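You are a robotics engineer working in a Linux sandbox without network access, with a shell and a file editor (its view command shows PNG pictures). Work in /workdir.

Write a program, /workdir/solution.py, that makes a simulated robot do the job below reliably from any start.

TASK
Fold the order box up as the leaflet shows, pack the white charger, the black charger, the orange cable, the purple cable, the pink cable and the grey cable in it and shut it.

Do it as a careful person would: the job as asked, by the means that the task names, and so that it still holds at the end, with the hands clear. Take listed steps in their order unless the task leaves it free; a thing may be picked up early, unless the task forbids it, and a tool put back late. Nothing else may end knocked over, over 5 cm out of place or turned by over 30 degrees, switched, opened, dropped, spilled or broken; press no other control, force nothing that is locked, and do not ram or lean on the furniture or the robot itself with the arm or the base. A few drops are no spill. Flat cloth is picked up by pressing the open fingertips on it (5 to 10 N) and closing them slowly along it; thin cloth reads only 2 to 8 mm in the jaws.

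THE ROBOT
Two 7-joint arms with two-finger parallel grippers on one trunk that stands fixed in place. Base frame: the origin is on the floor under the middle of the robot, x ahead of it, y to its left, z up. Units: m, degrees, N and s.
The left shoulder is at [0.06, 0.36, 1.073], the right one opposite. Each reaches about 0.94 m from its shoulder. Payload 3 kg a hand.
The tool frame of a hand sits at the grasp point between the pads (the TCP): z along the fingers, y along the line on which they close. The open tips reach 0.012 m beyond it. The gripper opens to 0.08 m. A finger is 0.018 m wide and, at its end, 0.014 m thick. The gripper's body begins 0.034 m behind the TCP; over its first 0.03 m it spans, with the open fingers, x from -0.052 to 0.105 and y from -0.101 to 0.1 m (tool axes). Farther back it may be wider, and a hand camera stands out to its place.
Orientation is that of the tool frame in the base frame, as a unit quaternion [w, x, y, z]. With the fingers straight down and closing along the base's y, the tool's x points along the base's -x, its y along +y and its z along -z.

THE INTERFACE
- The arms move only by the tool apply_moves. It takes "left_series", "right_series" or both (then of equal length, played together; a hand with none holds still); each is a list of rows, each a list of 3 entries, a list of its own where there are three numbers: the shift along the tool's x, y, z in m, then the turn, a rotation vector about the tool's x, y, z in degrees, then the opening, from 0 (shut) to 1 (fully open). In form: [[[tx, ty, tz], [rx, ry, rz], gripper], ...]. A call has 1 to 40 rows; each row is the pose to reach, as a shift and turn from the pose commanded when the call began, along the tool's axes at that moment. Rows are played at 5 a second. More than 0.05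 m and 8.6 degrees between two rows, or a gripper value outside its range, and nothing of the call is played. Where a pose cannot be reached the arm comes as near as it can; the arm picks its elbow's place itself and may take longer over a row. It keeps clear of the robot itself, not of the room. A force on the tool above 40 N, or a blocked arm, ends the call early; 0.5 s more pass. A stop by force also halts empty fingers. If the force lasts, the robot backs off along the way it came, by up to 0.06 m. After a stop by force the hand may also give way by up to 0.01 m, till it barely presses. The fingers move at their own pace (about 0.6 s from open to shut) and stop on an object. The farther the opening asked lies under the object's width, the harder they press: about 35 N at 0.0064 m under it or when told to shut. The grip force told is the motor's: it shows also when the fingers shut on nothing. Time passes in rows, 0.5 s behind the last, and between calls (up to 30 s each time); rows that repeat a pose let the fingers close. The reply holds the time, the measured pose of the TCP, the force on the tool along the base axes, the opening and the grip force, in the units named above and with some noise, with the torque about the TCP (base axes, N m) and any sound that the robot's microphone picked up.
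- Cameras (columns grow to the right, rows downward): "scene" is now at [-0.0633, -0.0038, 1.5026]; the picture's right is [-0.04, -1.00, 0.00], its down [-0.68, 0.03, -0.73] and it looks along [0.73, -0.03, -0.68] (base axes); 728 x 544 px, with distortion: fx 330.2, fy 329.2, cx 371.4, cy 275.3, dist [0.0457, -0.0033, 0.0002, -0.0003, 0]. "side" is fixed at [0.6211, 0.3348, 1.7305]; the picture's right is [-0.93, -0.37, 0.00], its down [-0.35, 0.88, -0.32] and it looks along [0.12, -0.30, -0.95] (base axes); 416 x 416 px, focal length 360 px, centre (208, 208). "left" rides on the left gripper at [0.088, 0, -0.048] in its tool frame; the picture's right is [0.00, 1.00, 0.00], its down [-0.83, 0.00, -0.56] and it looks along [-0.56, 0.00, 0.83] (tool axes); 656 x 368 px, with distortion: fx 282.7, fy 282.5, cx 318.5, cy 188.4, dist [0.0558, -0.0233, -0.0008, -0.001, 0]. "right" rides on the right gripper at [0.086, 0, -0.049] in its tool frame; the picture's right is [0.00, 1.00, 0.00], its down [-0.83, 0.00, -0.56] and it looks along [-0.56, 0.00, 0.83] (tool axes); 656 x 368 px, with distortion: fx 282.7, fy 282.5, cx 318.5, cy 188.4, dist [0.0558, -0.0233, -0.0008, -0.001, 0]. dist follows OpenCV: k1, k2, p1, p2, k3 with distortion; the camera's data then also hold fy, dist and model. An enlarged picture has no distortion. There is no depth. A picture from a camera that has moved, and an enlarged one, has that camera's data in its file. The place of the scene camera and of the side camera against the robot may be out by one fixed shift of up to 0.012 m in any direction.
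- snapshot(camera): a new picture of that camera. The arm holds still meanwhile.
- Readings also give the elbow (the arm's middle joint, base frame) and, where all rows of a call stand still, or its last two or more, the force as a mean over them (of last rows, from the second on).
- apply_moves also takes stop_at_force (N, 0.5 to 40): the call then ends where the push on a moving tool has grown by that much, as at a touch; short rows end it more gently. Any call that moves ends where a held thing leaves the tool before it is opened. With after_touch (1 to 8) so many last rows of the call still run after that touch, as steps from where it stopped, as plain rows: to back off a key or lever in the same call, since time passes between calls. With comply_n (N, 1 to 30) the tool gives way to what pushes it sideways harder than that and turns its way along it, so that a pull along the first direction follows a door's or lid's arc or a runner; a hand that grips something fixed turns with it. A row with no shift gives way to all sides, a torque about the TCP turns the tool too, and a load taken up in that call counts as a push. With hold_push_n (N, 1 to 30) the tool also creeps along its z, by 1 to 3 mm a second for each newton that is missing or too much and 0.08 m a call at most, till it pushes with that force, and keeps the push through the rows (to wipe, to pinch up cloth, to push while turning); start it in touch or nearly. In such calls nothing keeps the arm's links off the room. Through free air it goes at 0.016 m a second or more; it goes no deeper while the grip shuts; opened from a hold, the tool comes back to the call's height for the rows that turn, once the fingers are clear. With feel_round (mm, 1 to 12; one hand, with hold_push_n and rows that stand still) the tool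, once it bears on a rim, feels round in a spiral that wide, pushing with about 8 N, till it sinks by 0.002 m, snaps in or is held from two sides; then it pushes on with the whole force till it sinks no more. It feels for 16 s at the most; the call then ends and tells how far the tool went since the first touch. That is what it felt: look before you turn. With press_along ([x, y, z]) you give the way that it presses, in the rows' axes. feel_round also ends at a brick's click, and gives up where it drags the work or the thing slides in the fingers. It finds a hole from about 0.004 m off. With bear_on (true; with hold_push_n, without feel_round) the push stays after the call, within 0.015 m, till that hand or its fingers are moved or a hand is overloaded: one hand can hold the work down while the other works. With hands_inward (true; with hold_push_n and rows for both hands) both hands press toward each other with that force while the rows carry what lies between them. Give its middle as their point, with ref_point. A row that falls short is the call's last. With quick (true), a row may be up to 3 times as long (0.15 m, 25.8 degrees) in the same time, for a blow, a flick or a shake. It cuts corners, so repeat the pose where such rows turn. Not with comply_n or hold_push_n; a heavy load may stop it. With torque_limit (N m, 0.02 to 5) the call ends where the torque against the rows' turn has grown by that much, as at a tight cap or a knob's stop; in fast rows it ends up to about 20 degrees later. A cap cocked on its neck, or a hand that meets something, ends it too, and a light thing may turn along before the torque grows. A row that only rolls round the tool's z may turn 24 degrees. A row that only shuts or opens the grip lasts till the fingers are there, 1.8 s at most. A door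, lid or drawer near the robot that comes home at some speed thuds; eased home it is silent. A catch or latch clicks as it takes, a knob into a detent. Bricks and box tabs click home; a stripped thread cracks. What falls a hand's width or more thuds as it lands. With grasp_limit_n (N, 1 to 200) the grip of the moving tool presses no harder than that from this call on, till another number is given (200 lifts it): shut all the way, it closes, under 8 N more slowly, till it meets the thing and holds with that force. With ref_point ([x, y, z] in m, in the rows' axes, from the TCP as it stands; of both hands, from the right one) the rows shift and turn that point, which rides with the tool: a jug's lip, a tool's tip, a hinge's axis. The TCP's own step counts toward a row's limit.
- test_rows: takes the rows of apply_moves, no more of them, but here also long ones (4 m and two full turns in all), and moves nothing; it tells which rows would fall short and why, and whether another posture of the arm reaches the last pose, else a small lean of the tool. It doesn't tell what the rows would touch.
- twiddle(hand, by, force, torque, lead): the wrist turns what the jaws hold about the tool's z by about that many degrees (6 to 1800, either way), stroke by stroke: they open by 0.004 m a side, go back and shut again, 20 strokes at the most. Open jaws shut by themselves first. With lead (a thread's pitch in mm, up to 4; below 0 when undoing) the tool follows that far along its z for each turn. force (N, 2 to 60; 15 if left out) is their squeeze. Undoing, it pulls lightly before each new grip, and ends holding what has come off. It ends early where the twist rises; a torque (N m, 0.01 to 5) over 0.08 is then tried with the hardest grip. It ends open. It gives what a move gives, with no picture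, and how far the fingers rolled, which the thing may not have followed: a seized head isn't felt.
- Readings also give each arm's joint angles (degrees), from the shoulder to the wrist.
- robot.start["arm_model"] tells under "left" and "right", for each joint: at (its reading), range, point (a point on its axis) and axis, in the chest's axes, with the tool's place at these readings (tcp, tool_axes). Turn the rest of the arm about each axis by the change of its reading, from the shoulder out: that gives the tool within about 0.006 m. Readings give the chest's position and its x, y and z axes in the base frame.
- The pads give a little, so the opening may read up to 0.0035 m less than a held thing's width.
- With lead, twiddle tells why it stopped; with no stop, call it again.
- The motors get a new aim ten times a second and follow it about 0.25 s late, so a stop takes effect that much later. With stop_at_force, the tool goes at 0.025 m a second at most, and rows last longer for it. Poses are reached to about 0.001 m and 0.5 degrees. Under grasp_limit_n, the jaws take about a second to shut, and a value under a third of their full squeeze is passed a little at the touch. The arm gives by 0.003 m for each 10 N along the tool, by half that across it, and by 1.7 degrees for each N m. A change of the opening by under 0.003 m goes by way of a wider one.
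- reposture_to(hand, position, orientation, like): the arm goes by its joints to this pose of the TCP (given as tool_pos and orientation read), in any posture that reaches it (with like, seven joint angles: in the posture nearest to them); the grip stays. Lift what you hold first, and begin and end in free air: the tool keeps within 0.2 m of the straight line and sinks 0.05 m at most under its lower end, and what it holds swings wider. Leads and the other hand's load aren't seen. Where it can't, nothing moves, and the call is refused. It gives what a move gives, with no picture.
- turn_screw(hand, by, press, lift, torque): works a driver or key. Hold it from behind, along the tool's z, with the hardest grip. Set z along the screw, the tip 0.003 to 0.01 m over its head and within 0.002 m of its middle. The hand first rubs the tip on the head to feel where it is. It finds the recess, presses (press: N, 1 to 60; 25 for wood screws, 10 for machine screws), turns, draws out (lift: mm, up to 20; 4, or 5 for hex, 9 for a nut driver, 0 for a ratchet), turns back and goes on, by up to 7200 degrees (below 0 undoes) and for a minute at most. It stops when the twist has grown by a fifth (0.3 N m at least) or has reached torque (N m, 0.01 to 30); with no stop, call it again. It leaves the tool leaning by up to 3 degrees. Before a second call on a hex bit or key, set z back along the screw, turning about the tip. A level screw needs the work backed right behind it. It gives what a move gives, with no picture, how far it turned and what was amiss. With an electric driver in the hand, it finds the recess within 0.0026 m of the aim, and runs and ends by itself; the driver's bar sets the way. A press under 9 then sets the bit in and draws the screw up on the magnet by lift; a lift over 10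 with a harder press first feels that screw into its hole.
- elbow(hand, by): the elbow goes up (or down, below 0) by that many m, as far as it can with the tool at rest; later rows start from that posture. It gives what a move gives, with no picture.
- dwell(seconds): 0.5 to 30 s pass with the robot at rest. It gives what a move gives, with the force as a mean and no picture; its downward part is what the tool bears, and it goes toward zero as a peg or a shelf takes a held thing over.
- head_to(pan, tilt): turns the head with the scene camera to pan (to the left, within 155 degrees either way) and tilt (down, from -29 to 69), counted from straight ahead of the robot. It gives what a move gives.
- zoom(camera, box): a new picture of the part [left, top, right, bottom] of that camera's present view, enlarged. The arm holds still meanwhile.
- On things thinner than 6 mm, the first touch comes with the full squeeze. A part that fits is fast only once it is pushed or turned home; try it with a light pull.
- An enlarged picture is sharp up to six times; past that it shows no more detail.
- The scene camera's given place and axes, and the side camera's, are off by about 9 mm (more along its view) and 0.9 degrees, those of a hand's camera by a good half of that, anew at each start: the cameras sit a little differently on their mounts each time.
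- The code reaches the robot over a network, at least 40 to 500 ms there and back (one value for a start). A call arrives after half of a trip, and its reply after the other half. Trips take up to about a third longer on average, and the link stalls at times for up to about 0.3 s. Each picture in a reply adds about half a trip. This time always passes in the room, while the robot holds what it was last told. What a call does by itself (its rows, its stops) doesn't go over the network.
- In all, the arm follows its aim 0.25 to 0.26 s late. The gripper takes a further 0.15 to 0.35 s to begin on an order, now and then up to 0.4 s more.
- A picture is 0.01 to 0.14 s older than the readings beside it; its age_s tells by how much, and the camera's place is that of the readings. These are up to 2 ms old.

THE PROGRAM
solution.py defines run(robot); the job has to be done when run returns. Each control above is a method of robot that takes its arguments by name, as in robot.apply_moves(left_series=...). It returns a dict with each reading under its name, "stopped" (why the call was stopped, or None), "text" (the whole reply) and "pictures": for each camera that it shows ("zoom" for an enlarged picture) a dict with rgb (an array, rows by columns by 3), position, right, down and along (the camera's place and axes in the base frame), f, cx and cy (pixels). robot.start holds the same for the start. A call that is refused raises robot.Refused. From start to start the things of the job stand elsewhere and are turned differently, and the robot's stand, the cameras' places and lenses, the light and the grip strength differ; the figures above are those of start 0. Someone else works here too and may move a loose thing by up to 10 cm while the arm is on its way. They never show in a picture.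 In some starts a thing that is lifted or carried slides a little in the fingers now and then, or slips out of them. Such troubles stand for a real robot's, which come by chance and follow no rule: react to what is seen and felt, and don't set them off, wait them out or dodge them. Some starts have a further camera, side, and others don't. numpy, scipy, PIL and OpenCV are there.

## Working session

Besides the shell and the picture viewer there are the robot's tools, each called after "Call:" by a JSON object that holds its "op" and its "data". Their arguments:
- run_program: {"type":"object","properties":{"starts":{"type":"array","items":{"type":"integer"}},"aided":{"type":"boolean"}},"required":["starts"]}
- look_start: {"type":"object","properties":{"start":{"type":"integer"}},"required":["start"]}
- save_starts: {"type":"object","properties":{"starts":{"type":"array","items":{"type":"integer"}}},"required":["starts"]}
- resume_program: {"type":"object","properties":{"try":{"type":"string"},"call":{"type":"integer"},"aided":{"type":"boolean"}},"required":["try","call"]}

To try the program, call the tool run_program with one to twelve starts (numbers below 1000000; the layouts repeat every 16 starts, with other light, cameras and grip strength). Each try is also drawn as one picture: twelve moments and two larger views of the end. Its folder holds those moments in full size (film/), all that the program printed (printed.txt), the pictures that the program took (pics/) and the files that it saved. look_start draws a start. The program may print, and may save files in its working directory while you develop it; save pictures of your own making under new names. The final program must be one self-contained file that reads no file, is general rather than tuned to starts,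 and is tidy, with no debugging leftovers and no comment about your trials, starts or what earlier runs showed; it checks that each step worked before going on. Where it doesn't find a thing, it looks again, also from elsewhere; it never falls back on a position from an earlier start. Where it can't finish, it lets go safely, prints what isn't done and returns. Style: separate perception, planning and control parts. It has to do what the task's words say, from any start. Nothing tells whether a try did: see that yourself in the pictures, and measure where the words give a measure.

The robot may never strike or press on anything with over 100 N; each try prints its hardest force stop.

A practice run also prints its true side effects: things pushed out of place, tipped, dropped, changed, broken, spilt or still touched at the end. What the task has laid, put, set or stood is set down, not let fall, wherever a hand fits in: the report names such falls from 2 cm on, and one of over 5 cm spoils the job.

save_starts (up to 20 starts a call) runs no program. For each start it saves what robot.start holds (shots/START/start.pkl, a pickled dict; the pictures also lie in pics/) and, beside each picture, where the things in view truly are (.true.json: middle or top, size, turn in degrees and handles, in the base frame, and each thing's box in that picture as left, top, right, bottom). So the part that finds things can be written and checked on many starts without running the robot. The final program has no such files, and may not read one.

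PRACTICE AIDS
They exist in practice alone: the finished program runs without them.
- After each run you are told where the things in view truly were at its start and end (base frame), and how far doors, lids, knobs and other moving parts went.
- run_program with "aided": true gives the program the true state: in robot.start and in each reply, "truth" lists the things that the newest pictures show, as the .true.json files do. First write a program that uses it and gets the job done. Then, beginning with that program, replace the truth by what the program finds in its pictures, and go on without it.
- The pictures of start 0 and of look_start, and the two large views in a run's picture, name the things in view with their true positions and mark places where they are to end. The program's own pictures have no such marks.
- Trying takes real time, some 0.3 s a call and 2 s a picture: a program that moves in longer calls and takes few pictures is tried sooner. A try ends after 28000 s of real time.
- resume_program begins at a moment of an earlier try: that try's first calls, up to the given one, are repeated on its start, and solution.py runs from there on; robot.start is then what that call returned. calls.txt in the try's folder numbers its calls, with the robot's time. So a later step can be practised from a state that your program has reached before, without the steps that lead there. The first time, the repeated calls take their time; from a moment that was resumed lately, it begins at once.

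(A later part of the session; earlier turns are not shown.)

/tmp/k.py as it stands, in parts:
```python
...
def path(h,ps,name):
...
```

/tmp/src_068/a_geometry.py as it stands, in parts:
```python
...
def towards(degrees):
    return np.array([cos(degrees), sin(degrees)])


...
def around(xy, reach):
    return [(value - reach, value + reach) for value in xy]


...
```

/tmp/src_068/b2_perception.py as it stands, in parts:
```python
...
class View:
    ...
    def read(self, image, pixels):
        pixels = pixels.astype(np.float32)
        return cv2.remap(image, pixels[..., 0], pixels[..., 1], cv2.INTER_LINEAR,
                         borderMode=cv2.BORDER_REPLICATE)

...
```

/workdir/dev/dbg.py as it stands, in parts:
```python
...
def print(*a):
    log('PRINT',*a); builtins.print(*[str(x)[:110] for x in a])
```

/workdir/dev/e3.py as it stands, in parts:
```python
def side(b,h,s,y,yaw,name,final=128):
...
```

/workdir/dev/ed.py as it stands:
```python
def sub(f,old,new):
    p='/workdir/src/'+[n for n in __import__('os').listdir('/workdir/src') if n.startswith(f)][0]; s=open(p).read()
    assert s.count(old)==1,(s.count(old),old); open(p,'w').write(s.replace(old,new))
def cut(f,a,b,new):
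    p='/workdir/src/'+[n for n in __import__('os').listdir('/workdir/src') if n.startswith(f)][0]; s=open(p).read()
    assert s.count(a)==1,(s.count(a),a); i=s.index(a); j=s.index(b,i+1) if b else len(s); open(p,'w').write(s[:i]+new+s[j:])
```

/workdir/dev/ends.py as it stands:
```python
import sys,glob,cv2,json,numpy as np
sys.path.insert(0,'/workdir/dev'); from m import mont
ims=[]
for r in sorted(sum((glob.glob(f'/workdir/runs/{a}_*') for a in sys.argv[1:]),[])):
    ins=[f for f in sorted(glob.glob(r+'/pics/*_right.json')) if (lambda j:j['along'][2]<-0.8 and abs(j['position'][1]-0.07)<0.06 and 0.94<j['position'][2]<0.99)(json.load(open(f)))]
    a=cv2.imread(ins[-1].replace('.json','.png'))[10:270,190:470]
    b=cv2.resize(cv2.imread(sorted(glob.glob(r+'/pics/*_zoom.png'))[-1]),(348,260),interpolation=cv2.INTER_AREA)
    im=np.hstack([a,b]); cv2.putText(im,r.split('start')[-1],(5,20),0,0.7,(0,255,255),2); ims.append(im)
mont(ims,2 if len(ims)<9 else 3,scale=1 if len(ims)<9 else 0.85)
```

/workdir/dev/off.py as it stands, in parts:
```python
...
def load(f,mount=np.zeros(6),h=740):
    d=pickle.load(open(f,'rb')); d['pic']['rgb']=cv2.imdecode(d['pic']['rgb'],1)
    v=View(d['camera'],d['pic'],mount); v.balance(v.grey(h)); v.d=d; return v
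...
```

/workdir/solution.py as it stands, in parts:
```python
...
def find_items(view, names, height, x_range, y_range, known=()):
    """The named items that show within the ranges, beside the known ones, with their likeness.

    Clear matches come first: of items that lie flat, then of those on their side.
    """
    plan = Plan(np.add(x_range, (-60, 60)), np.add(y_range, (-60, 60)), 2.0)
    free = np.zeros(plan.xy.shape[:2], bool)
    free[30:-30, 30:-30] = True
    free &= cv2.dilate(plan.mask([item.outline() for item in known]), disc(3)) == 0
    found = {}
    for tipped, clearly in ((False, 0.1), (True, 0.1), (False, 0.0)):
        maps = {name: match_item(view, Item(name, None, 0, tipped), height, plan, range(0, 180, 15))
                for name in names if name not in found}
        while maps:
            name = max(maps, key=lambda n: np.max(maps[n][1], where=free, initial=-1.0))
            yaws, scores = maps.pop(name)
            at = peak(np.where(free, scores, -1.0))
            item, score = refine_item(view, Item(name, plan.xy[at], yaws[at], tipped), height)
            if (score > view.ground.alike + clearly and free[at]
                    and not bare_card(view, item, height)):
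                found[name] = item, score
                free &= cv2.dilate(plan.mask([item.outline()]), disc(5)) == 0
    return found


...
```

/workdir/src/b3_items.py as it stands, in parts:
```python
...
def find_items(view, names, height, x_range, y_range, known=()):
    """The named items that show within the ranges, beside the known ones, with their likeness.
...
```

```bash
cd /workdir; cp -r src /tmp/src_070; f(){ sed -E 's/ [A-Z]{2,3}=-?[0-9]+//g' | cut -c1-150; }; grep -B5 "no way" runs/070_start223/log.txt | grep -v FIT| f; grep -E "ITEMS|PRINT" runs/070_start222/log.txt | sed -n '/TEST/,+4p' | cut -c1-70; cat > /tmp/t6.py <<'E'
exec(open('/workdir/dev/off.py').read())
_r=refine_item
def refine_item(v,i,h):
    r=_r(v,i,h); print(r[0].tipped,round(r[1],2),r[0].xy.round(),r[0].yaw); return r
R='/workdir/runs/070_start222/'; c=pickle.load(open(R+'cal.pk','rb'))
f=[f for f in sorted(glob.glob(R+'v*right.pkl')) if 'aim' in str(pickle.load(open(f,'rb'))['where'])][-1]
v=load(f,c['right'],c['height']); t=v.d['truth']['white charger']; xy=np.array(t['centre'][:2])*1000; print(xy-8.5*towards(t['yaw']),t['yaw'])
find_items(v,['white charger'],740,*around(xy,40))
cv2.imwrite('/tmp/a.png',v.rgb[:280,130:530,::-1])
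R='/workdir/runs/070_start223/'
for f in sorted(glob.glob(R+'v*left.pkl'))[-2:]:
    d=pickle.load(open(f,'rb')); print(d['where'],d['reply']['left_joint angles'],d['reply']['right_joint angles'])
E
python3 /tmp/t6.py
```

```text
439 t1273 wings_inside:2108 B686,36,71 |right
440 t1273 wings_inside:2108 B686,36,71 |scene
== tuck in the flap @440
PRINT Trouble while trying to tuck in the flap: it found no way there; nothing moved.
PRINT Trouble while trying to pack the white charger: TEST wall at [-1
    ITEMS s  whi:MISS bla:0.74[4. 2.]-3 ora:0.78[3. 2.]1 pur:0.84[3. 2
    ITEMS sC  whi:MISS
    ITEMS rC  whi:MISS
    ITEMS r  whi:MISS
[ 653.04 -190.88] 35.0
False 0.43 [ 661. -185.] -131.0
True 0.66 [ 653. -190.] -146.0
False 0.43 [ 661. -185.] -131.0
['wings_inside:2108'] [-28.0, 44.1, 26.5, 90.0, 61.2, 86.2, 39.7] [9.9, 12.2, -4.2, 135.9, 109.1, 74.1, 18.4]
['tuck_flap:2118'] [-1.3, 23.1, 25.9, 125.8, -54.6, 13.3, -36.3] [-5.5, 51.5, 9.9, 89.1, 89.1, 72.2, 39.7][ WARN:0@1.144] global loadsave.cpp:1063 imwrite_ Unsupported depth image for selected encoder is fallbacked to CV_8U.
```

View /tmp/a.png

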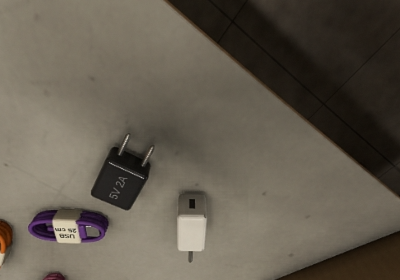

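```bash
cd /workdir && python3 - <<'E'
import sys; sys.path.insert(0,'dev')
from ed import *
sub('b3','for tipped, clearly in ((False, 0.1), (True, 0.1), (False, 0.0)):','for clearly, tipped in product((0.1, 0.0), (False, True)):')
sub('b3','Clear matches come first: of items that lie flat, then of those on their side.','Clear matches come before faint ones, and lying flat comes before lying on the side.')
E
python3 /tmp/t6.py 2>/dev/null | sed -n 2,5p; dev/mk final; grep -nE "open\(|truth|pickle|imwrite|TEST" solution.py; awk 'length>100' solution.py; cp solution.py /tmp/solution_final_b.py; rm -rf /tmp/src_071; cp -r src /tmp/src_071
```

```text
False 0.43 [ 661. -185.] -131.0
True 0.66 [ 653. -190.] -146.0
False 0.43 [ 661. -185.] -131.0
True 0.66 [ 653. -190.] -146.0
```

Call:
{"op": "run_program", "data": {"starts": [328,329,330,331,332,333,334,335]}}

```text
start 328: the program ran to its end; ended at 944 s after 335 calls; force stops 1, the hardest at 40 N; side effects: none; picture: runs/071_start328/film.png
truly, at the start (base frame, m): order box middle [0.739, 0.256, 0.741], turned 6.0 degrees; white charger middle [0.845, -0.028, 0.752], turned -156.0 degrees; order box inside top [0.738, 0.258, 0.743], turned 6.0 degrees; black charger middle [0.852, -0.122, 0.752], turned 28.0 degrees; orange cable middle [0.593, 0.049, 0.749], turned -165.0 degrees; purple cable middle [0.633, -0.176, 0.749], turned -63.0 degrees; pink cable middle [0.649, -0.044, 0.749], turned 163.0 degrees; grey cable middle [0.745, -0.242, 0.749], turned 165.0 degrees; order box left back ear middle [0.611, 0.354, 0.741], turned to 0.0 degrees (shut 90.0, open 0.0); order box left side middle [0.623, 0.243, 0.741], turned to 0.0 degrees (shut 90.0, open 0.0); order box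 left lid wing middle [0.608, 0.465, 0.741], turned to 0.0 degrees (shut 90.0, open 0.0); order box back wall middle [0.726, 0.367, 0.741], turned to -0.0 degrees (shut 90.0, open 0.0); order box left front ear middle [0.635, 0.132, 0.741], turned to -0.0 degrees (shut 90.0, open 0.0); order box lid middle [0.715, 0.473, 0.741], turned to 0.0 degrees (shut 90.0, open 0.0); order box front wall middle [0.751, 0.145, 0.741], turned to -0.0 degrees (shut 90.0, open 0.0); order box wall top middle [0.754, 0.117, 0.741], turned to -0.0 degrees (shut 90.0, open 0.0)
truly, at the end (base frame, m): order box middle [0.692, 0.031, 0.741], turned 70.0 degrees; white charger middle [0.746, 0.08, 0.755], turned 161.0 degrees; order box inside top [0.691, 0.032, 0.743], turned 70.0 degrees; black charger middle [0.673, 0.101, 0.755], turned -17.0 degrees; orange cable middle [0.708, -0.036, 0.752], turned 160.0 degrees; purple cable middle [0.634, -0.011, 0.752], turned -16.0 degrees; pink cable middle [0.727, 0.018, 0.752], turned 161.0 degrees; grey cable middle [0.653, 0.043, 0.752], turned 161.0 degrees
truly, parts that move: order box left back ear turns from 90 (shut) to 0 (open) degrees: 0 at the start, -2.6 to 134.6 on the way, 89.9 at the end; order box left side turns from 90 (shut) to 0 (open) degrees: 0 at the start, -0.1 to 89.4 on the way, 89.4 at the end; order box left lid wing turns from 90 (shut) to 0 (open) degrees: 0 at the start, 0 to 107.4 on the way, 87.8 at the end; order box back wall turns from 90 (shut) to 0 (open) degrees: -0 at the start, -0.8 to 90.5 on the way, 90.4 at the end; order box left front ear turns from 90 (shut) to 0 (open) degrees: -0 at the start, -2.6 to 132.3 on the way, 89.6 at the end; order box lid turns from 90 (shut) to 0 (open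) degrees: 0 at the start, 0 to 91.4 on the way, 91.4 at the end; order box front wall turns from 90 (shut) to 0 (open) degrees: -0 at the start, -0 to 90.3 on the way, 89.6 at the end; order box wall top turns from 90 (shut) to 0 (open) degrees: -0 at the start, -0.1 to 80.1 on the way, 77.3 at the end
Trouble while trying to make room: stopped in row 18 (right hand): the held thing left the tool; the commanded pose is now the measured one.
The box is folded, packed and shut.

start 329: the program ran to its end; ended at 739 s after 314 calls; force stops 0; side effects: none; picture: runs/071_start329/film.png
truly, at the start (base frame, m): order box middle [0.695, 0.227, 0.741], turned -22.0 degrees; white charger middle [0.816, -0.101, 0.752], turned -56.0 degrees; order box inside top [0.696, 0.228, 0.743], turned -22.0 degrees; black charger middle [0.613, -0.188, 0.752], turned 154.0 degrees; orange cable middle [0.852, 0.0, 0.749], turned 84.0 degrees; purple cable middle [0.648, -0.05, 0.749], turned 171.0 degrees; pink cable middle [0.841, -0.229, 0.749], turned 25.0 degrees; grey cable middle [0.561, 0.004, 0.749], turned 110.0 degrees; order box left side middle [0.587, 0.27, 0.741], turned to 0.0 degrees (shut 90.0, open 0.0); order box left back ear middle [0.628, 0.373, 0.741], turned to 0.0 degrees (shut 90.0, open 0.0); order box left front ear middle [0.545, 0.165, 0.741], turned to -0.0 degrees (shut 90.0, open 0.0); order box back wall middle [0.736, 0.331, 0.741], turned to -0.0 degrees (shut 90.0, open 0.0); order box front wall middle [0.654, 0.123, 0.741], turned to -0.0 degrees (shut 90.0, open 0.0); order box wall top middle [0.643, 0.096, 0.741], turned to -0.0 degrees (shut 90.0, open 0.0); order box inner wall middle [0.633, 0.07,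 0.741], turned to -0.0 degrees (shut 90.0, open 0.0); order box left lid wing middle [0.678, 0.472, 0.741], turned to 0.0 degrees (shut 90.0, open 0.0)
truly, at the end (base frame, m): order box middle [0.679, 0.034, 0.741], turned 69.0 degrees; white charger middle [0.734, 0.078, 0.755], turned -20.0 degrees; order box inside top [0.678, 0.034, 0.743], turned 69.0 degrees; black charger middle [0.662, 0.106, 0.755], turned 160.0 degrees; orange cable middle [0.693, -0.035, 0.752], turned -23.0 degrees; purple cable middle [0.62, -0.006, 0.752], turned 159.0 degrees; pink cable middle [0.712, 0.019, 0.752], turned -20.0 degrees; grey cable middle [0.637, 0.048, 0.752], turned -20.0 degrees
truly, parts that move: order box left side turns from 90 (shut) to 0 (open) degrees: 0 at the start, -0.1 to 89.3 on the way, 89.3 at the end; order box left back ear turns from 90 (shut) to 0 (open) degrees: 0 at the start, -0.9 to 133 on the way, 89.8 at the end; order box left front ear turns from 90 (shut) to 0 (open) degrees: -0 at the start, -0.8 to 135.3 on the way, 89.6 at the end; order box back wall turns from 90 (shut) to 0 (open) degrees: -0 at the start, -0.9 to 90.5 on the way, 90.3 at the end; order box front wall turns from 90 (shut) to 0 (open) degrees: -0 at the start, -0.1 to 90.5 on the way, 89.6 at the end; order box wall top turns from 90 (shut) to 0 (open) degrees: -0 at the start, -0.2 to 80.3 on the way, 76.6 at the end; order box inner wall turns from 90 (shut) to 0 (open) degrees: -0 at the start, -0 to 115.3 on the way, 102.4 at the end; order box left lid wing turns from 90 (shut) to 0 (open) degrees: 0 at the start, 0 to 109.8 on the way, 87.8 at the end
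The box is folded, packed and shut.

start 330: the program ran to its end; ended at 708 s after 286 calls; force stops 0; side effects: none; picture: runs/071_start330/film.png
truly, at the start (base frame, m): order box middle [0.681, -0.045, 0.741], turned 0.0 degrees; white charger middle [0.688, -0.299, 0.752], turned 118.0 degrees; order box inside top [0.681, -0.043, 0.743], turned 0.0 degrees; black charger middle [0.863, -0.127, 0.752], turned -135.0 degrees; orange cable middle [0.602, -0.295, 0.749], turned -178.0 degrees; purple cable middle [0.838, -0.322, 0.749], turned 174.0 degrees; pink cable middle [0.866, -0.239, 0.749], turned -148.0 degrees; grey cable middle [0.668, -0.451, 0.749], turned 83.0 degrees; order box left back ear middle [0.564, 0.066, 0.741], turned to 0.0 degrees (shut 90.0, open 0.0); order box left side middle [0.564, -0.045, 0.741], turned to 0.0 degrees (shut 90.0, open 0.0); order box left lid wing middle [0.573, 0.176, 0.741], turned to 0.0 degrees (shut 90.0, open 0.0); order box back wall middle [0.68, 0.067, 0.741], turned to -0.0 degrees (shut 90.0, open 0.0); order box left front ear middle [0.565, -0.158, 0.741], turned to -0.0 degrees (shut 90.0, open 0.0); order box lid middle [0.68, 0.173, 0.741], turned to 0.0 degrees (shut 90.0, open 0.0); order box inner wall middle [0.682, -0.213, 0.741], turned to -0.0 degrees (shut 90.0, open 0.0); order box wall top middle [0.682, -0.185, 0.741], turned to -0.0 degrees (shut 90.0, open 0.0)
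truly, at the end (base frame, m): order box middle [0.684, 0.035, 0.741], turned 69.0 degrees; white charger middle [0.734, 0.078, 0.755], turned 161.0 degrees; order box inside top [0.682, 0.035, 0.743], turned 69.0 degrees; black charger middle [0.662, 0.105, 0.755], turned 160.0 degrees; orange cable middle [0.697, -0.033, 0.752], turned 158.0 degrees; purple cable middle [0.622, -0.008, 0.752], turned 159.0 degrees; pink cable middle [0.716, 0.02, 0.752], turned 160.0 degrees; grey cable middle [0.644, 0.045, 0.752], turned 159.0 degrees
truly, parts that move: order box left back ear turns from 90 (shut) to 0 (open) degrees: 0 at the start, -1.1 to 135.3 on the way, 89.9 at the end; order box left side turns from 90 (shut) to 0 (open) degrees: 0 at the start, -0.1 to 89.4 on the way, 89.4 at the end; order box left lid wing turns from 90 (shut) to 0 (open) degrees: 0 at the start, 0 to 96.1 on the way, 87.8 at the end; order box back wall turns from 90 (shut) to 0 (open) degrees: -0 at the start, -0.7 to 90.5 on the way, 90.4 at the end; order box left front ear turns from 90 (shut) to 0 (open) degrees: -0 at the start, -1.1 to 133.6 on the way, 89.6 at the end; order box lid turns from 90 (shut) to 0 (open) degrees: 0 at the start, 0 to 91.4 on the way, 91.4 at the end; order box inner wall turns from 90 (shut) to 0 (open) degrees: -0 at the start, -0 to 110.2 on the way, 101.1 at the end; order box wall top turns from 90 (shut) to 0 (open) degrees: -0 at the start, -0.2 to 80.4 on the way, 77.9 at the end
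Trouble while trying to pack the black charger: the black charger is not in the fingers.
The box is folded, packed and shut.

start 331: the program ran to its end; ended at 780 s after 320 calls; force stops 0; side effects: none; picture: runs/071_start331/film.png
truly, at the start (base frame, m): order box middle [0.707, 0.194, 0.741], turned 10.0 degrees; white charger middle [0.827, -0.046, 0.752], turned -102.0 degrees; order box inside top [0.707, 0.195, 0.743], turned 10.0 degrees; black charger middle [0.751, -0.24, 0.752], turned -174.0 degrees; orange cable middle [0.655, -0.274, 0.749], turned -1.0 degrees; purple cable middle [0.663, -0.134, 0.749], turned 25.0 degrees; pink cable middle [0.739, -0.051, 0.749], turned -28.0 degrees; grey cable middle [0.807, -0.14, 0.749], turned 133.0 degrees; order box left side middle [0.592, 0.173, 0.741], turned to 0.0 degrees (shut 90.0, open 0.0); order box front wall middle [0.727, 0.084, 0.741], turned to -0.0 degrees (shut 90.0, open 0.0); order box left front ear middle [0.613, 0.062, 0.741], turned to -0.0 degrees (shut 90.0, open 0.0); order box wall top middle [0.732, 0.056, 0.741], turned to -0.0 degrees (shut 90.0, open 0.0); order box back wall middle [0.687, 0.304, 0.741], turned to -0.0 degrees (shut 90.0, open 0.0); order box left back ear middle [0.572, 0.282, 0.741], turned to 0.0 degrees (shut 90.0, open 0.0); order box inner wall middle [0.737, 0.028, 0.741], turned to -0.0 degrees (shut 90.0, open 0.0); order box right side middle [0.822, 0.215, 0.741], turned to 0.0 degrees (shut 90.0, open 0.0)
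truly, at the end (base frame, m): order box middle [0.68, 0.034, 0.741], turned 70.0 degrees; white charger middle [0.736, 0.078, 0.755], turned 159.0 degrees; order box inside top [0.679, 0.035, 0.743], turned 70.0 degrees; black charger middle [0.661, 0.103, 0.755], turned 159.0 degrees; orange cable middle [0.692, -0.038, 0.752], turned -20.0 degrees; purple cable middle [0.621, -0.009, 0.752], turned -20.0 degrees; pink cable middle [0.714, 0.019, 0.752], turned -20.0 degrees; grey cable middle [0.64, 0.045, 0.752], turned 160.0 degrees
truly, parts that move: order box left side turns from 90 (shut) to 0 (open) degrees: 0 at the start, -0.2 to 89.3 on the way, 89.3 at the end; order box front wall turns from 90 (shut) to 0 (open) degrees: -0 at the start, -0 to 90.3 on the way, 89.6 at the end; order box left front ear turns from 90 (shut) to 0 (open) degrees: -0 at the start, -3.4 to 132.9 on the way, 89.6 at the end; order box wall top turns from 90 (shut) to 0 (open) degrees: -0 at the start, -0.2 to 80.2 on the way, 77 at the end; order box back wall turns from 90 (shut) to 0 (open) degrees: -0 at the start, -1.1 to 90.5 on the way, 90.4 at the end; order box left back ear turns from 90 (shut) to 0 (open) degrees: 0 at the start, -3.5 to 134.8 on the way, 89.9 at the end; order box inner wall turns from 90 (shut) to 0 (open) degrees: -0 at the start, -0 to 115.1 on the way, 101.9 at the end; order box right side turns from 90 (shut) to 0 (open) degrees: 0 at the start, 0 to 89.3 on the way, 89.3 at the end
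Trouble while trying to pack the pink cable: stopped in row 10 (right hand): the held thing left the tool; the commanded pose is now the measured one.
The box is folded, packed and shut.

start 332: the program ran to its end; ended at 746 s after 293 calls; force stops 0; side effects: none; picture: runs/071_start332/film.png
truly, at the start (base frame, m): order box middle [0.716, 0.138, 0.741], turned -11.0 degrees; white charger middle [0.743, -0.122, 0.752], turned 16.0 degrees; order box inside top [0.716, 0.139, 0.743], turned -11.0 degrees; black charger middle [0.644, -0.263, 0.752], turned 28.0 degrees; orange cable middle [0.723, -0.342, 0.749], turned -127.0 degrees; purple cable middle [0.923, -0.193, 0.749], turned -92.0 degrees; pink cable middle [0.848, -0.086, 0.749], turned -160.0 degrees; grey cable middle [0.65, -0.171, 0.749], turned -129.0 degrees; order box left side middle [0.601, 0.159, 0.741], turned to 0.0 degrees (shut 90.0, open 0.0); order box left front ear middle [0.58, 0.048, 0.741], turned to -0.0 degrees (shut 90.0, open 0.0); order box left back ear middle [0.621, 0.268, 0.741], turned to 0.0 degrees (shut 90.0, open 0.0); order box front wall middle [0.695, 0.028, 0.741], turned to -0.0 degrees (shut 90.0, open 0.0); order box wall top middle [0.69, 0.0, 0.741], turned to -0.0 degrees (shut 90.0, open 0.0); order box inner wall middle [0.685, -0.028, 0.741], turned to -0.0 degrees (shut 90.0, open 0.0); order box back wall middle [0.736, 0.247, 0.741], turned to -0.0 degrees (shut 90.0, open 0.0); order box left lid wing middle [0.651, 0.375, 0.741], turned to 0.0 degrees (shut 90.0, open 0.0)
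truly, at the end (base frame, m): order box middle [0.684, 0.037, 0.741], turned 69.0 degrees; white charger middle [0.741, 0.083, 0.755], turned -16.0 degrees; order box inside top [0.683, 0.038, 0.743], turned 69.0 degrees; black charger middle [0.666, 0.109, 0.755], turned -18.0 degrees; orange cable middle [0.7, -0.03, 0.752], turned 160.0 degrees; purple cable middle [0.624, -0.004, 0.752], turned 161.0 degrees; pink cable middle [0.719, 0.024, 0.752], turned 160.0 degrees; grey cable middle [0.644, 0.051, 0.752], turned 159.0 degrees
truly, parts that move: order box left side turns from 90 (shut) to 0 (open) degrees: 0 at the start, -0.1 to 89.4 on the way, 89.4 at the end; order box left front ear turns from 90 (shut) to 0 (open) degrees: -0 at the start, -1.4 to 172 on the way, 89.6 at the end; order box left back ear turns from 90 (shut) to 0 (open) degrees: 0 at the start, -1.4 to 132 on the way, 90.2 at the end; order box front wall turns from 90 (shut) to 0 (open) degrees: -0 at the start, -0 to 90.2 on the way, 89.6 at the end; order box wall top turns from 90 (shut) to 0 (open) degrees: -0 at the start, -0.2 to 80.4 on the way, 76.9 at the end; order box inner wall turns from 90 (shut) to 0 (open) degrees: -0 at the start, -0 to 114.5 on the way, 102.1 at the end; order box back wall turns from 90 (shut) to 0 (open) degrees: -0 at the start, -1 to 90.5 on the way, 90.3 at the end; order box left lid wing turns from 90 (shut) to 0 (open) degrees: 0 at the start, 0 to 102.2 on the way, 87.9 at the end
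The box is folded, packed and shut.

start 333: the program ran to its end; ended at 792 s after 321 calls; force stops 0; side effects: none; picture: runs/071_start333/film.png
truly, at the start (base frame, m): order box middle [0.679, 0.165, 0.741], turned 25.0 degrees; white charger middle [0.825, -0.024, 0.752], turned 155.0 degrees; order box inside top [0.678, 0.167, 0.743], turned 25.0 degrees; black charger middle [0.883, -0.102, 0.752], turned -139.0 degrees; orange cable middle [0.657, -0.086, 0.749], turned 162.0 degrees; purple cable middle [0.673, -0.197, 0.749], turned -159.0 degrees; pink cable middle [0.586, -0.206, 0.749], turned 110.0 degrees; grey cable middle [0.796, -0.274, 0.749], turned -61.0 degrees; order box back wall middle [0.631, 0.267, 0.741], turned to -0.0 degrees (shut 90.0, open 0.0); order box left back ear middle [0.526, 0.217, 0.741], turned to 0.0 degrees (shut 90.0, open 0.0); order box left side middle [0.573, 0.116, 0.741], turned to 0.0 degrees (shut 90.0, open 0.0); order box lid middle [0.586, 0.363, 0.741], turned to -0.0 degrees (shut 90.0, open 0.0); order box left lid wing middle [0.489, 0.321, 0.741], turned to 0.0 degrees (shut 90.0, open 0.0); order box right back ear middle [0.737, 0.315, 0.741], turned to 0.0 degrees (shut 90.0, open 0.0); order box right side middle [0.784, 0.215, 0.741], turned to 0.0 degrees (shut 90.0, open 0.0); order box front wall middle [0.726, 0.064, 0.741], turned to -0.0 degrees (shut 90.0, open 0.0)
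truly, at the end (base frame, m): order box middle [0.69, 0.034, 0.741], turned 71.0 degrees; white charger middle [0.743, 0.083, 0.755], turned 162.0 degrees; order box inside top [0.688, 0.034, 0.743], turned 71.0 degrees; black charger middle [0.669, 0.104, 0.755], turned 162.0 degrees; orange cable middle [0.706, -0.032, 0.752], turned -19.0 degrees; purple cable middle [0.629, -0.008, 0.752], turned 161.0 degrees; pink cable middle [0.726, 0.022, 0.752], turned 161.0 degrees; grey cable middle [0.652, 0.046, 0.752], turned -19.0 degrees
truly, parts that move: order box back wall turns from 90 (shut) to 0 (open) degrees: -0 at the start, -1.1 to 90.5 on the way, 90.5 at the end; order box left back ear turns from 90 (shut) to 0 (open) degrees: 0 at the start, -3.3 to 133.2 on the way, 90 at the end; order box left side turns from 90 (shut) to 0 (open) degrees: 0 at the start, -0.1 to 89.4 on the way, 89.4 at the end; order box lid turns from 90 (shut) to 0 (open) degrees: -0 at the start, -0 to 91.6 on the way, 91.6 at the end; order box left lid wing turns from 90 (shut) to 0 (open) degrees: 0 at the start, 0 to 99.7 on the way, 87.8 at the end; order box right back ear turns from 90 (shut) to 0 (open) degrees: 0 at the start, -4.9 to 128.2 on the way, 90 at the end; order box right side turns from 90 (shut) to 0 (open) degrees: 0 at the start, 0 to 89.4 on the way, 89.4 at the end; order box front wall turns from 90 (shut) to 0 (open) degrees: -0 at the start, -0 to 90.2 on the way, 89.6 at the end
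Trouble while trying to make room: the purple cable is not in the fingers.
The box is folded, packed and shut.

start 334: the program ran to its end; ended at 935 s after 328 calls; force stops 0; side effects: none; picture: runs/071_start334/film.png
truly, at the start (base frame, m): order box middle [0.689, 0.154, 0.741], turned 26.0 degrees; white charger middle [0.901, -0.146, 0.752], turned -48.0 degrees; order box inside top [0.688, 0.156, 0.743], turned 26.0 degrees; black charger middle [0.646, -0.146, 0.752], turned -139.0 degrees; orange cable middle [0.798, -0.096, 0.749], turned -156.0 degrees; purple cable middle [0.71, -0.232, 0.749], turned -53.0 degrees; pink cable middle [0.835, -0.251, 0.749], turned -173.0 degrees; grey cable middle [0.875, -0.031, 0.749], turned -66.0 degrees; order box left back ear middle [0.536, 0.203, 0.741], turned to 0.0 degrees (shut 90.0, open 0.0); order box left side middle [0.584, 0.103, 0.741], turned to 0.0 degrees (shut 90.0, open 0.0); order box back wall middle [0.64, 0.255, 0.741], turned to -0.0 degrees (shut 90.0, open 0.0); order box left lid wing middle [0.496, 0.307, 0.741], turned to 0.0 degrees (shut 90.0, open 0.0); order box lid middle [0.593, 0.351, 0.741], turned to -0.0 degrees (shut 90.0, open 0.0); order box left front ear middle [0.634, 0.002, 0.741], turned to -0.0 degrees (shut 90.0, open 0.0); order box front wall middle [0.738, 0.054, 0.741], turned to -0.0 degrees (shut 90.0, open 0.0); order box right back ear middle [0.745, 0.306, 0.741], turned to 0.0 degrees (shut 90.0, open 0.0)
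truly, at the end (base frame, m): order box middle [0.683, 0.034, 0.741], turned 69.0 degrees; white charger middle [0.741, 0.077, 0.755], turned -20.0 degrees; order box inside top [0.682, 0.034, 0.743], turned 69.0 degrees; black charger middle [0.666, 0.105, 0.755], turned 159.0 degrees; orange cable middle [0.696, -0.037, 0.752], turned 163.0 degrees; purple cable middle [0.625, -0.008, 0.752], turned -21.0 degrees; pink cable middle [0.716, 0.02, 0.752], turned 159.0 degrees; grey cable middle [0.643, 0.047, 0.752], turned 158.0 degrees
truly, parts that move: order box left back ear turns from 90 (shut) to 0 (open) degrees: 0 at the start, -4.1 to 132.9 on the way, 89.8 at the end; order box left side turns from 90 (shut) to 0 (open) degrees: 0 at the start, -0.2 to 89.3 on the way, 89.3 at the end; order box back wall turns from 90 (shut) to 0 (open) degrees: -0 at the start, -0.7 to 90.5 on the way, 90.3 at the end; order box left lid wing turns from 90 (shut) to 0 (open) degrees: 0 at the start, -0.5 to 98.6 on the way, 87.8 at the end; order box lid turns from 90 (shut) to 0 (open) degrees: -0 at the start, -0 to 91.3 on the way, 91.3 at the end; order box left front ear turns from 90 (shut) to 0 (open) degrees: -0 at the start, -4.1 to 134.2 on the way, 89.6 at the end; order box front wall turns from 90 (shut) to 0 (open) degrees: -0 at the start, -0 to 90.7 on the way, 89.5 at the end; order box right back ear turns from 90 (shut) to 0 (open) degrees: 0 at the start, -4 to 127.9 on the way, 89.8 at the end
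Not done yet: raise the sides.
Trouble while trying to pack the black charger: stopped in row 11 (right hand): the held thing left the tool; the commanded pose is now the measured one.
The box is folded, packed and shut.

start 335: the program ran to its end; ended at 804 s after 325 calls; force stops 0; side effects: none; picture: runs/071_start335/film.png
truly, at the start (base frame, m): order box middle [0.673, 0.236, 0.741], turned -3.0 degrees; white charger middle [0.658, -0.037, 0.752], turned -133.0 degrees; order box inside top [0.673, 0.238, 0.743], turned -3.0 degrees; black charger middle [0.706, -0.199, 0.752], turned 160.0 degrees; orange cable middle [0.619, -0.123, 0.749], turned 150.0 degrees; purple cable middle [0.578, -0.016, 0.749], turned 82.0 degrees; pink cable middle [0.86, -0.05, 0.749], turned -108.0 degrees; grey cable middle [0.736, -0.054, 0.749], turned -68.0 degrees; order box left side middle [0.556, 0.241, 0.741], turned to 0.0 degrees (shut 90.0, open 0.0); order box left back ear middle [0.562, 0.353, 0.741], turned to 0.0 degrees (shut 90.0, open 0.0); order box left front ear middle [0.551, 0.129, 0.741], turned to -0.0 degrees (shut 90.0, open 0.0); order box back wall middle [0.678, 0.348, 0.741], turned to -0.0 degrees (shut 90.0, open 0.0); order box front wall middle [0.668, 0.124, 0.741], turned to -0.0 degrees (shut 90.0, open 0.0); order box left lid wing middle [0.577, 0.462, 0.741], turned to 0.0 degrees (shut 90.0, open 0.0); order box wall top middle [0.667, 0.096, 0.741], turned to -0.0 degrees (shut 90.0, open 0.0); order box inner wall middle [0.665, 0.068, 0.741], turned to -0.0 degrees (shut 90.0, open 0.0)
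truly, at the end (base frame, m): order box middle [0.69, 0.035, 0.741], turned 70.0 degrees; white charger middle [0.743, 0.08, 0.755], turned 161.0 degrees; order box inside top [0.688, 0.035, 0.743], turned 70.0 degrees; black charger middle [0.668, 0.107, 0.755], turned 161.0 degrees; orange cable middle [0.704, -0.032, 0.752], turned 160.0 degrees; purple cable middle [0.63, -0.007, 0.752], turned -19.0 degrees; pink cable middle [0.722, 0.023, 0.752], turned 161.0 degrees; grey cable middle [0.65, 0.047, 0.752], turned 162.0 degrees
truly, parts that move: order box left side turns from 90 (shut) to 0 (open) degrees: 0 at the start, -0.1 to 89.3 on the way, 89.3 at the end; order box left back ear turns from 90 (shut) to 0 (open) degrees: 0 at the start, -0.4 to 132.5 on the way, 89.9 at the end; order box left front ear turns from 90 (shut) to 0 (open) degrees: -0 at the start, -0.4 to 132.4 on the way, 89.6 at the end; order box back wall turns from 90 (shut) to 0 (open) degrees: -0 at the start, -0.6 to 90.5 on the way, 90.4 at the end; order box front wall turns from 90 (shut) to 0 (open) degrees: -0 at the start, -0.3 to 90.1 on the way, 89.6 at the end; order box left lid wing turns from 90 (shut) to 0 (open) degrees: 0 at the start, 0 to 106.3 on the way, 87.8 at the end; order box wall top turns from 90 (shut) to 0 (open) degrees: -0 at the start, -0.2 to 80.2 on the way, 77 at the end; order box inner wall turns from 90 (shut) to 0 (open) degrees: -0 at the start, -0 to 112.2 on the way, 102 at the end
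Trouble while trying to make room: the orange cable is not in the fingers.
The box is folded, packed and shut.
```

```bash
cd /workdir; python3 dev/ends.py 071; cmp solution.py /tmp/solution_final_b.py && echo unchanged
```

```text
unchanged
```

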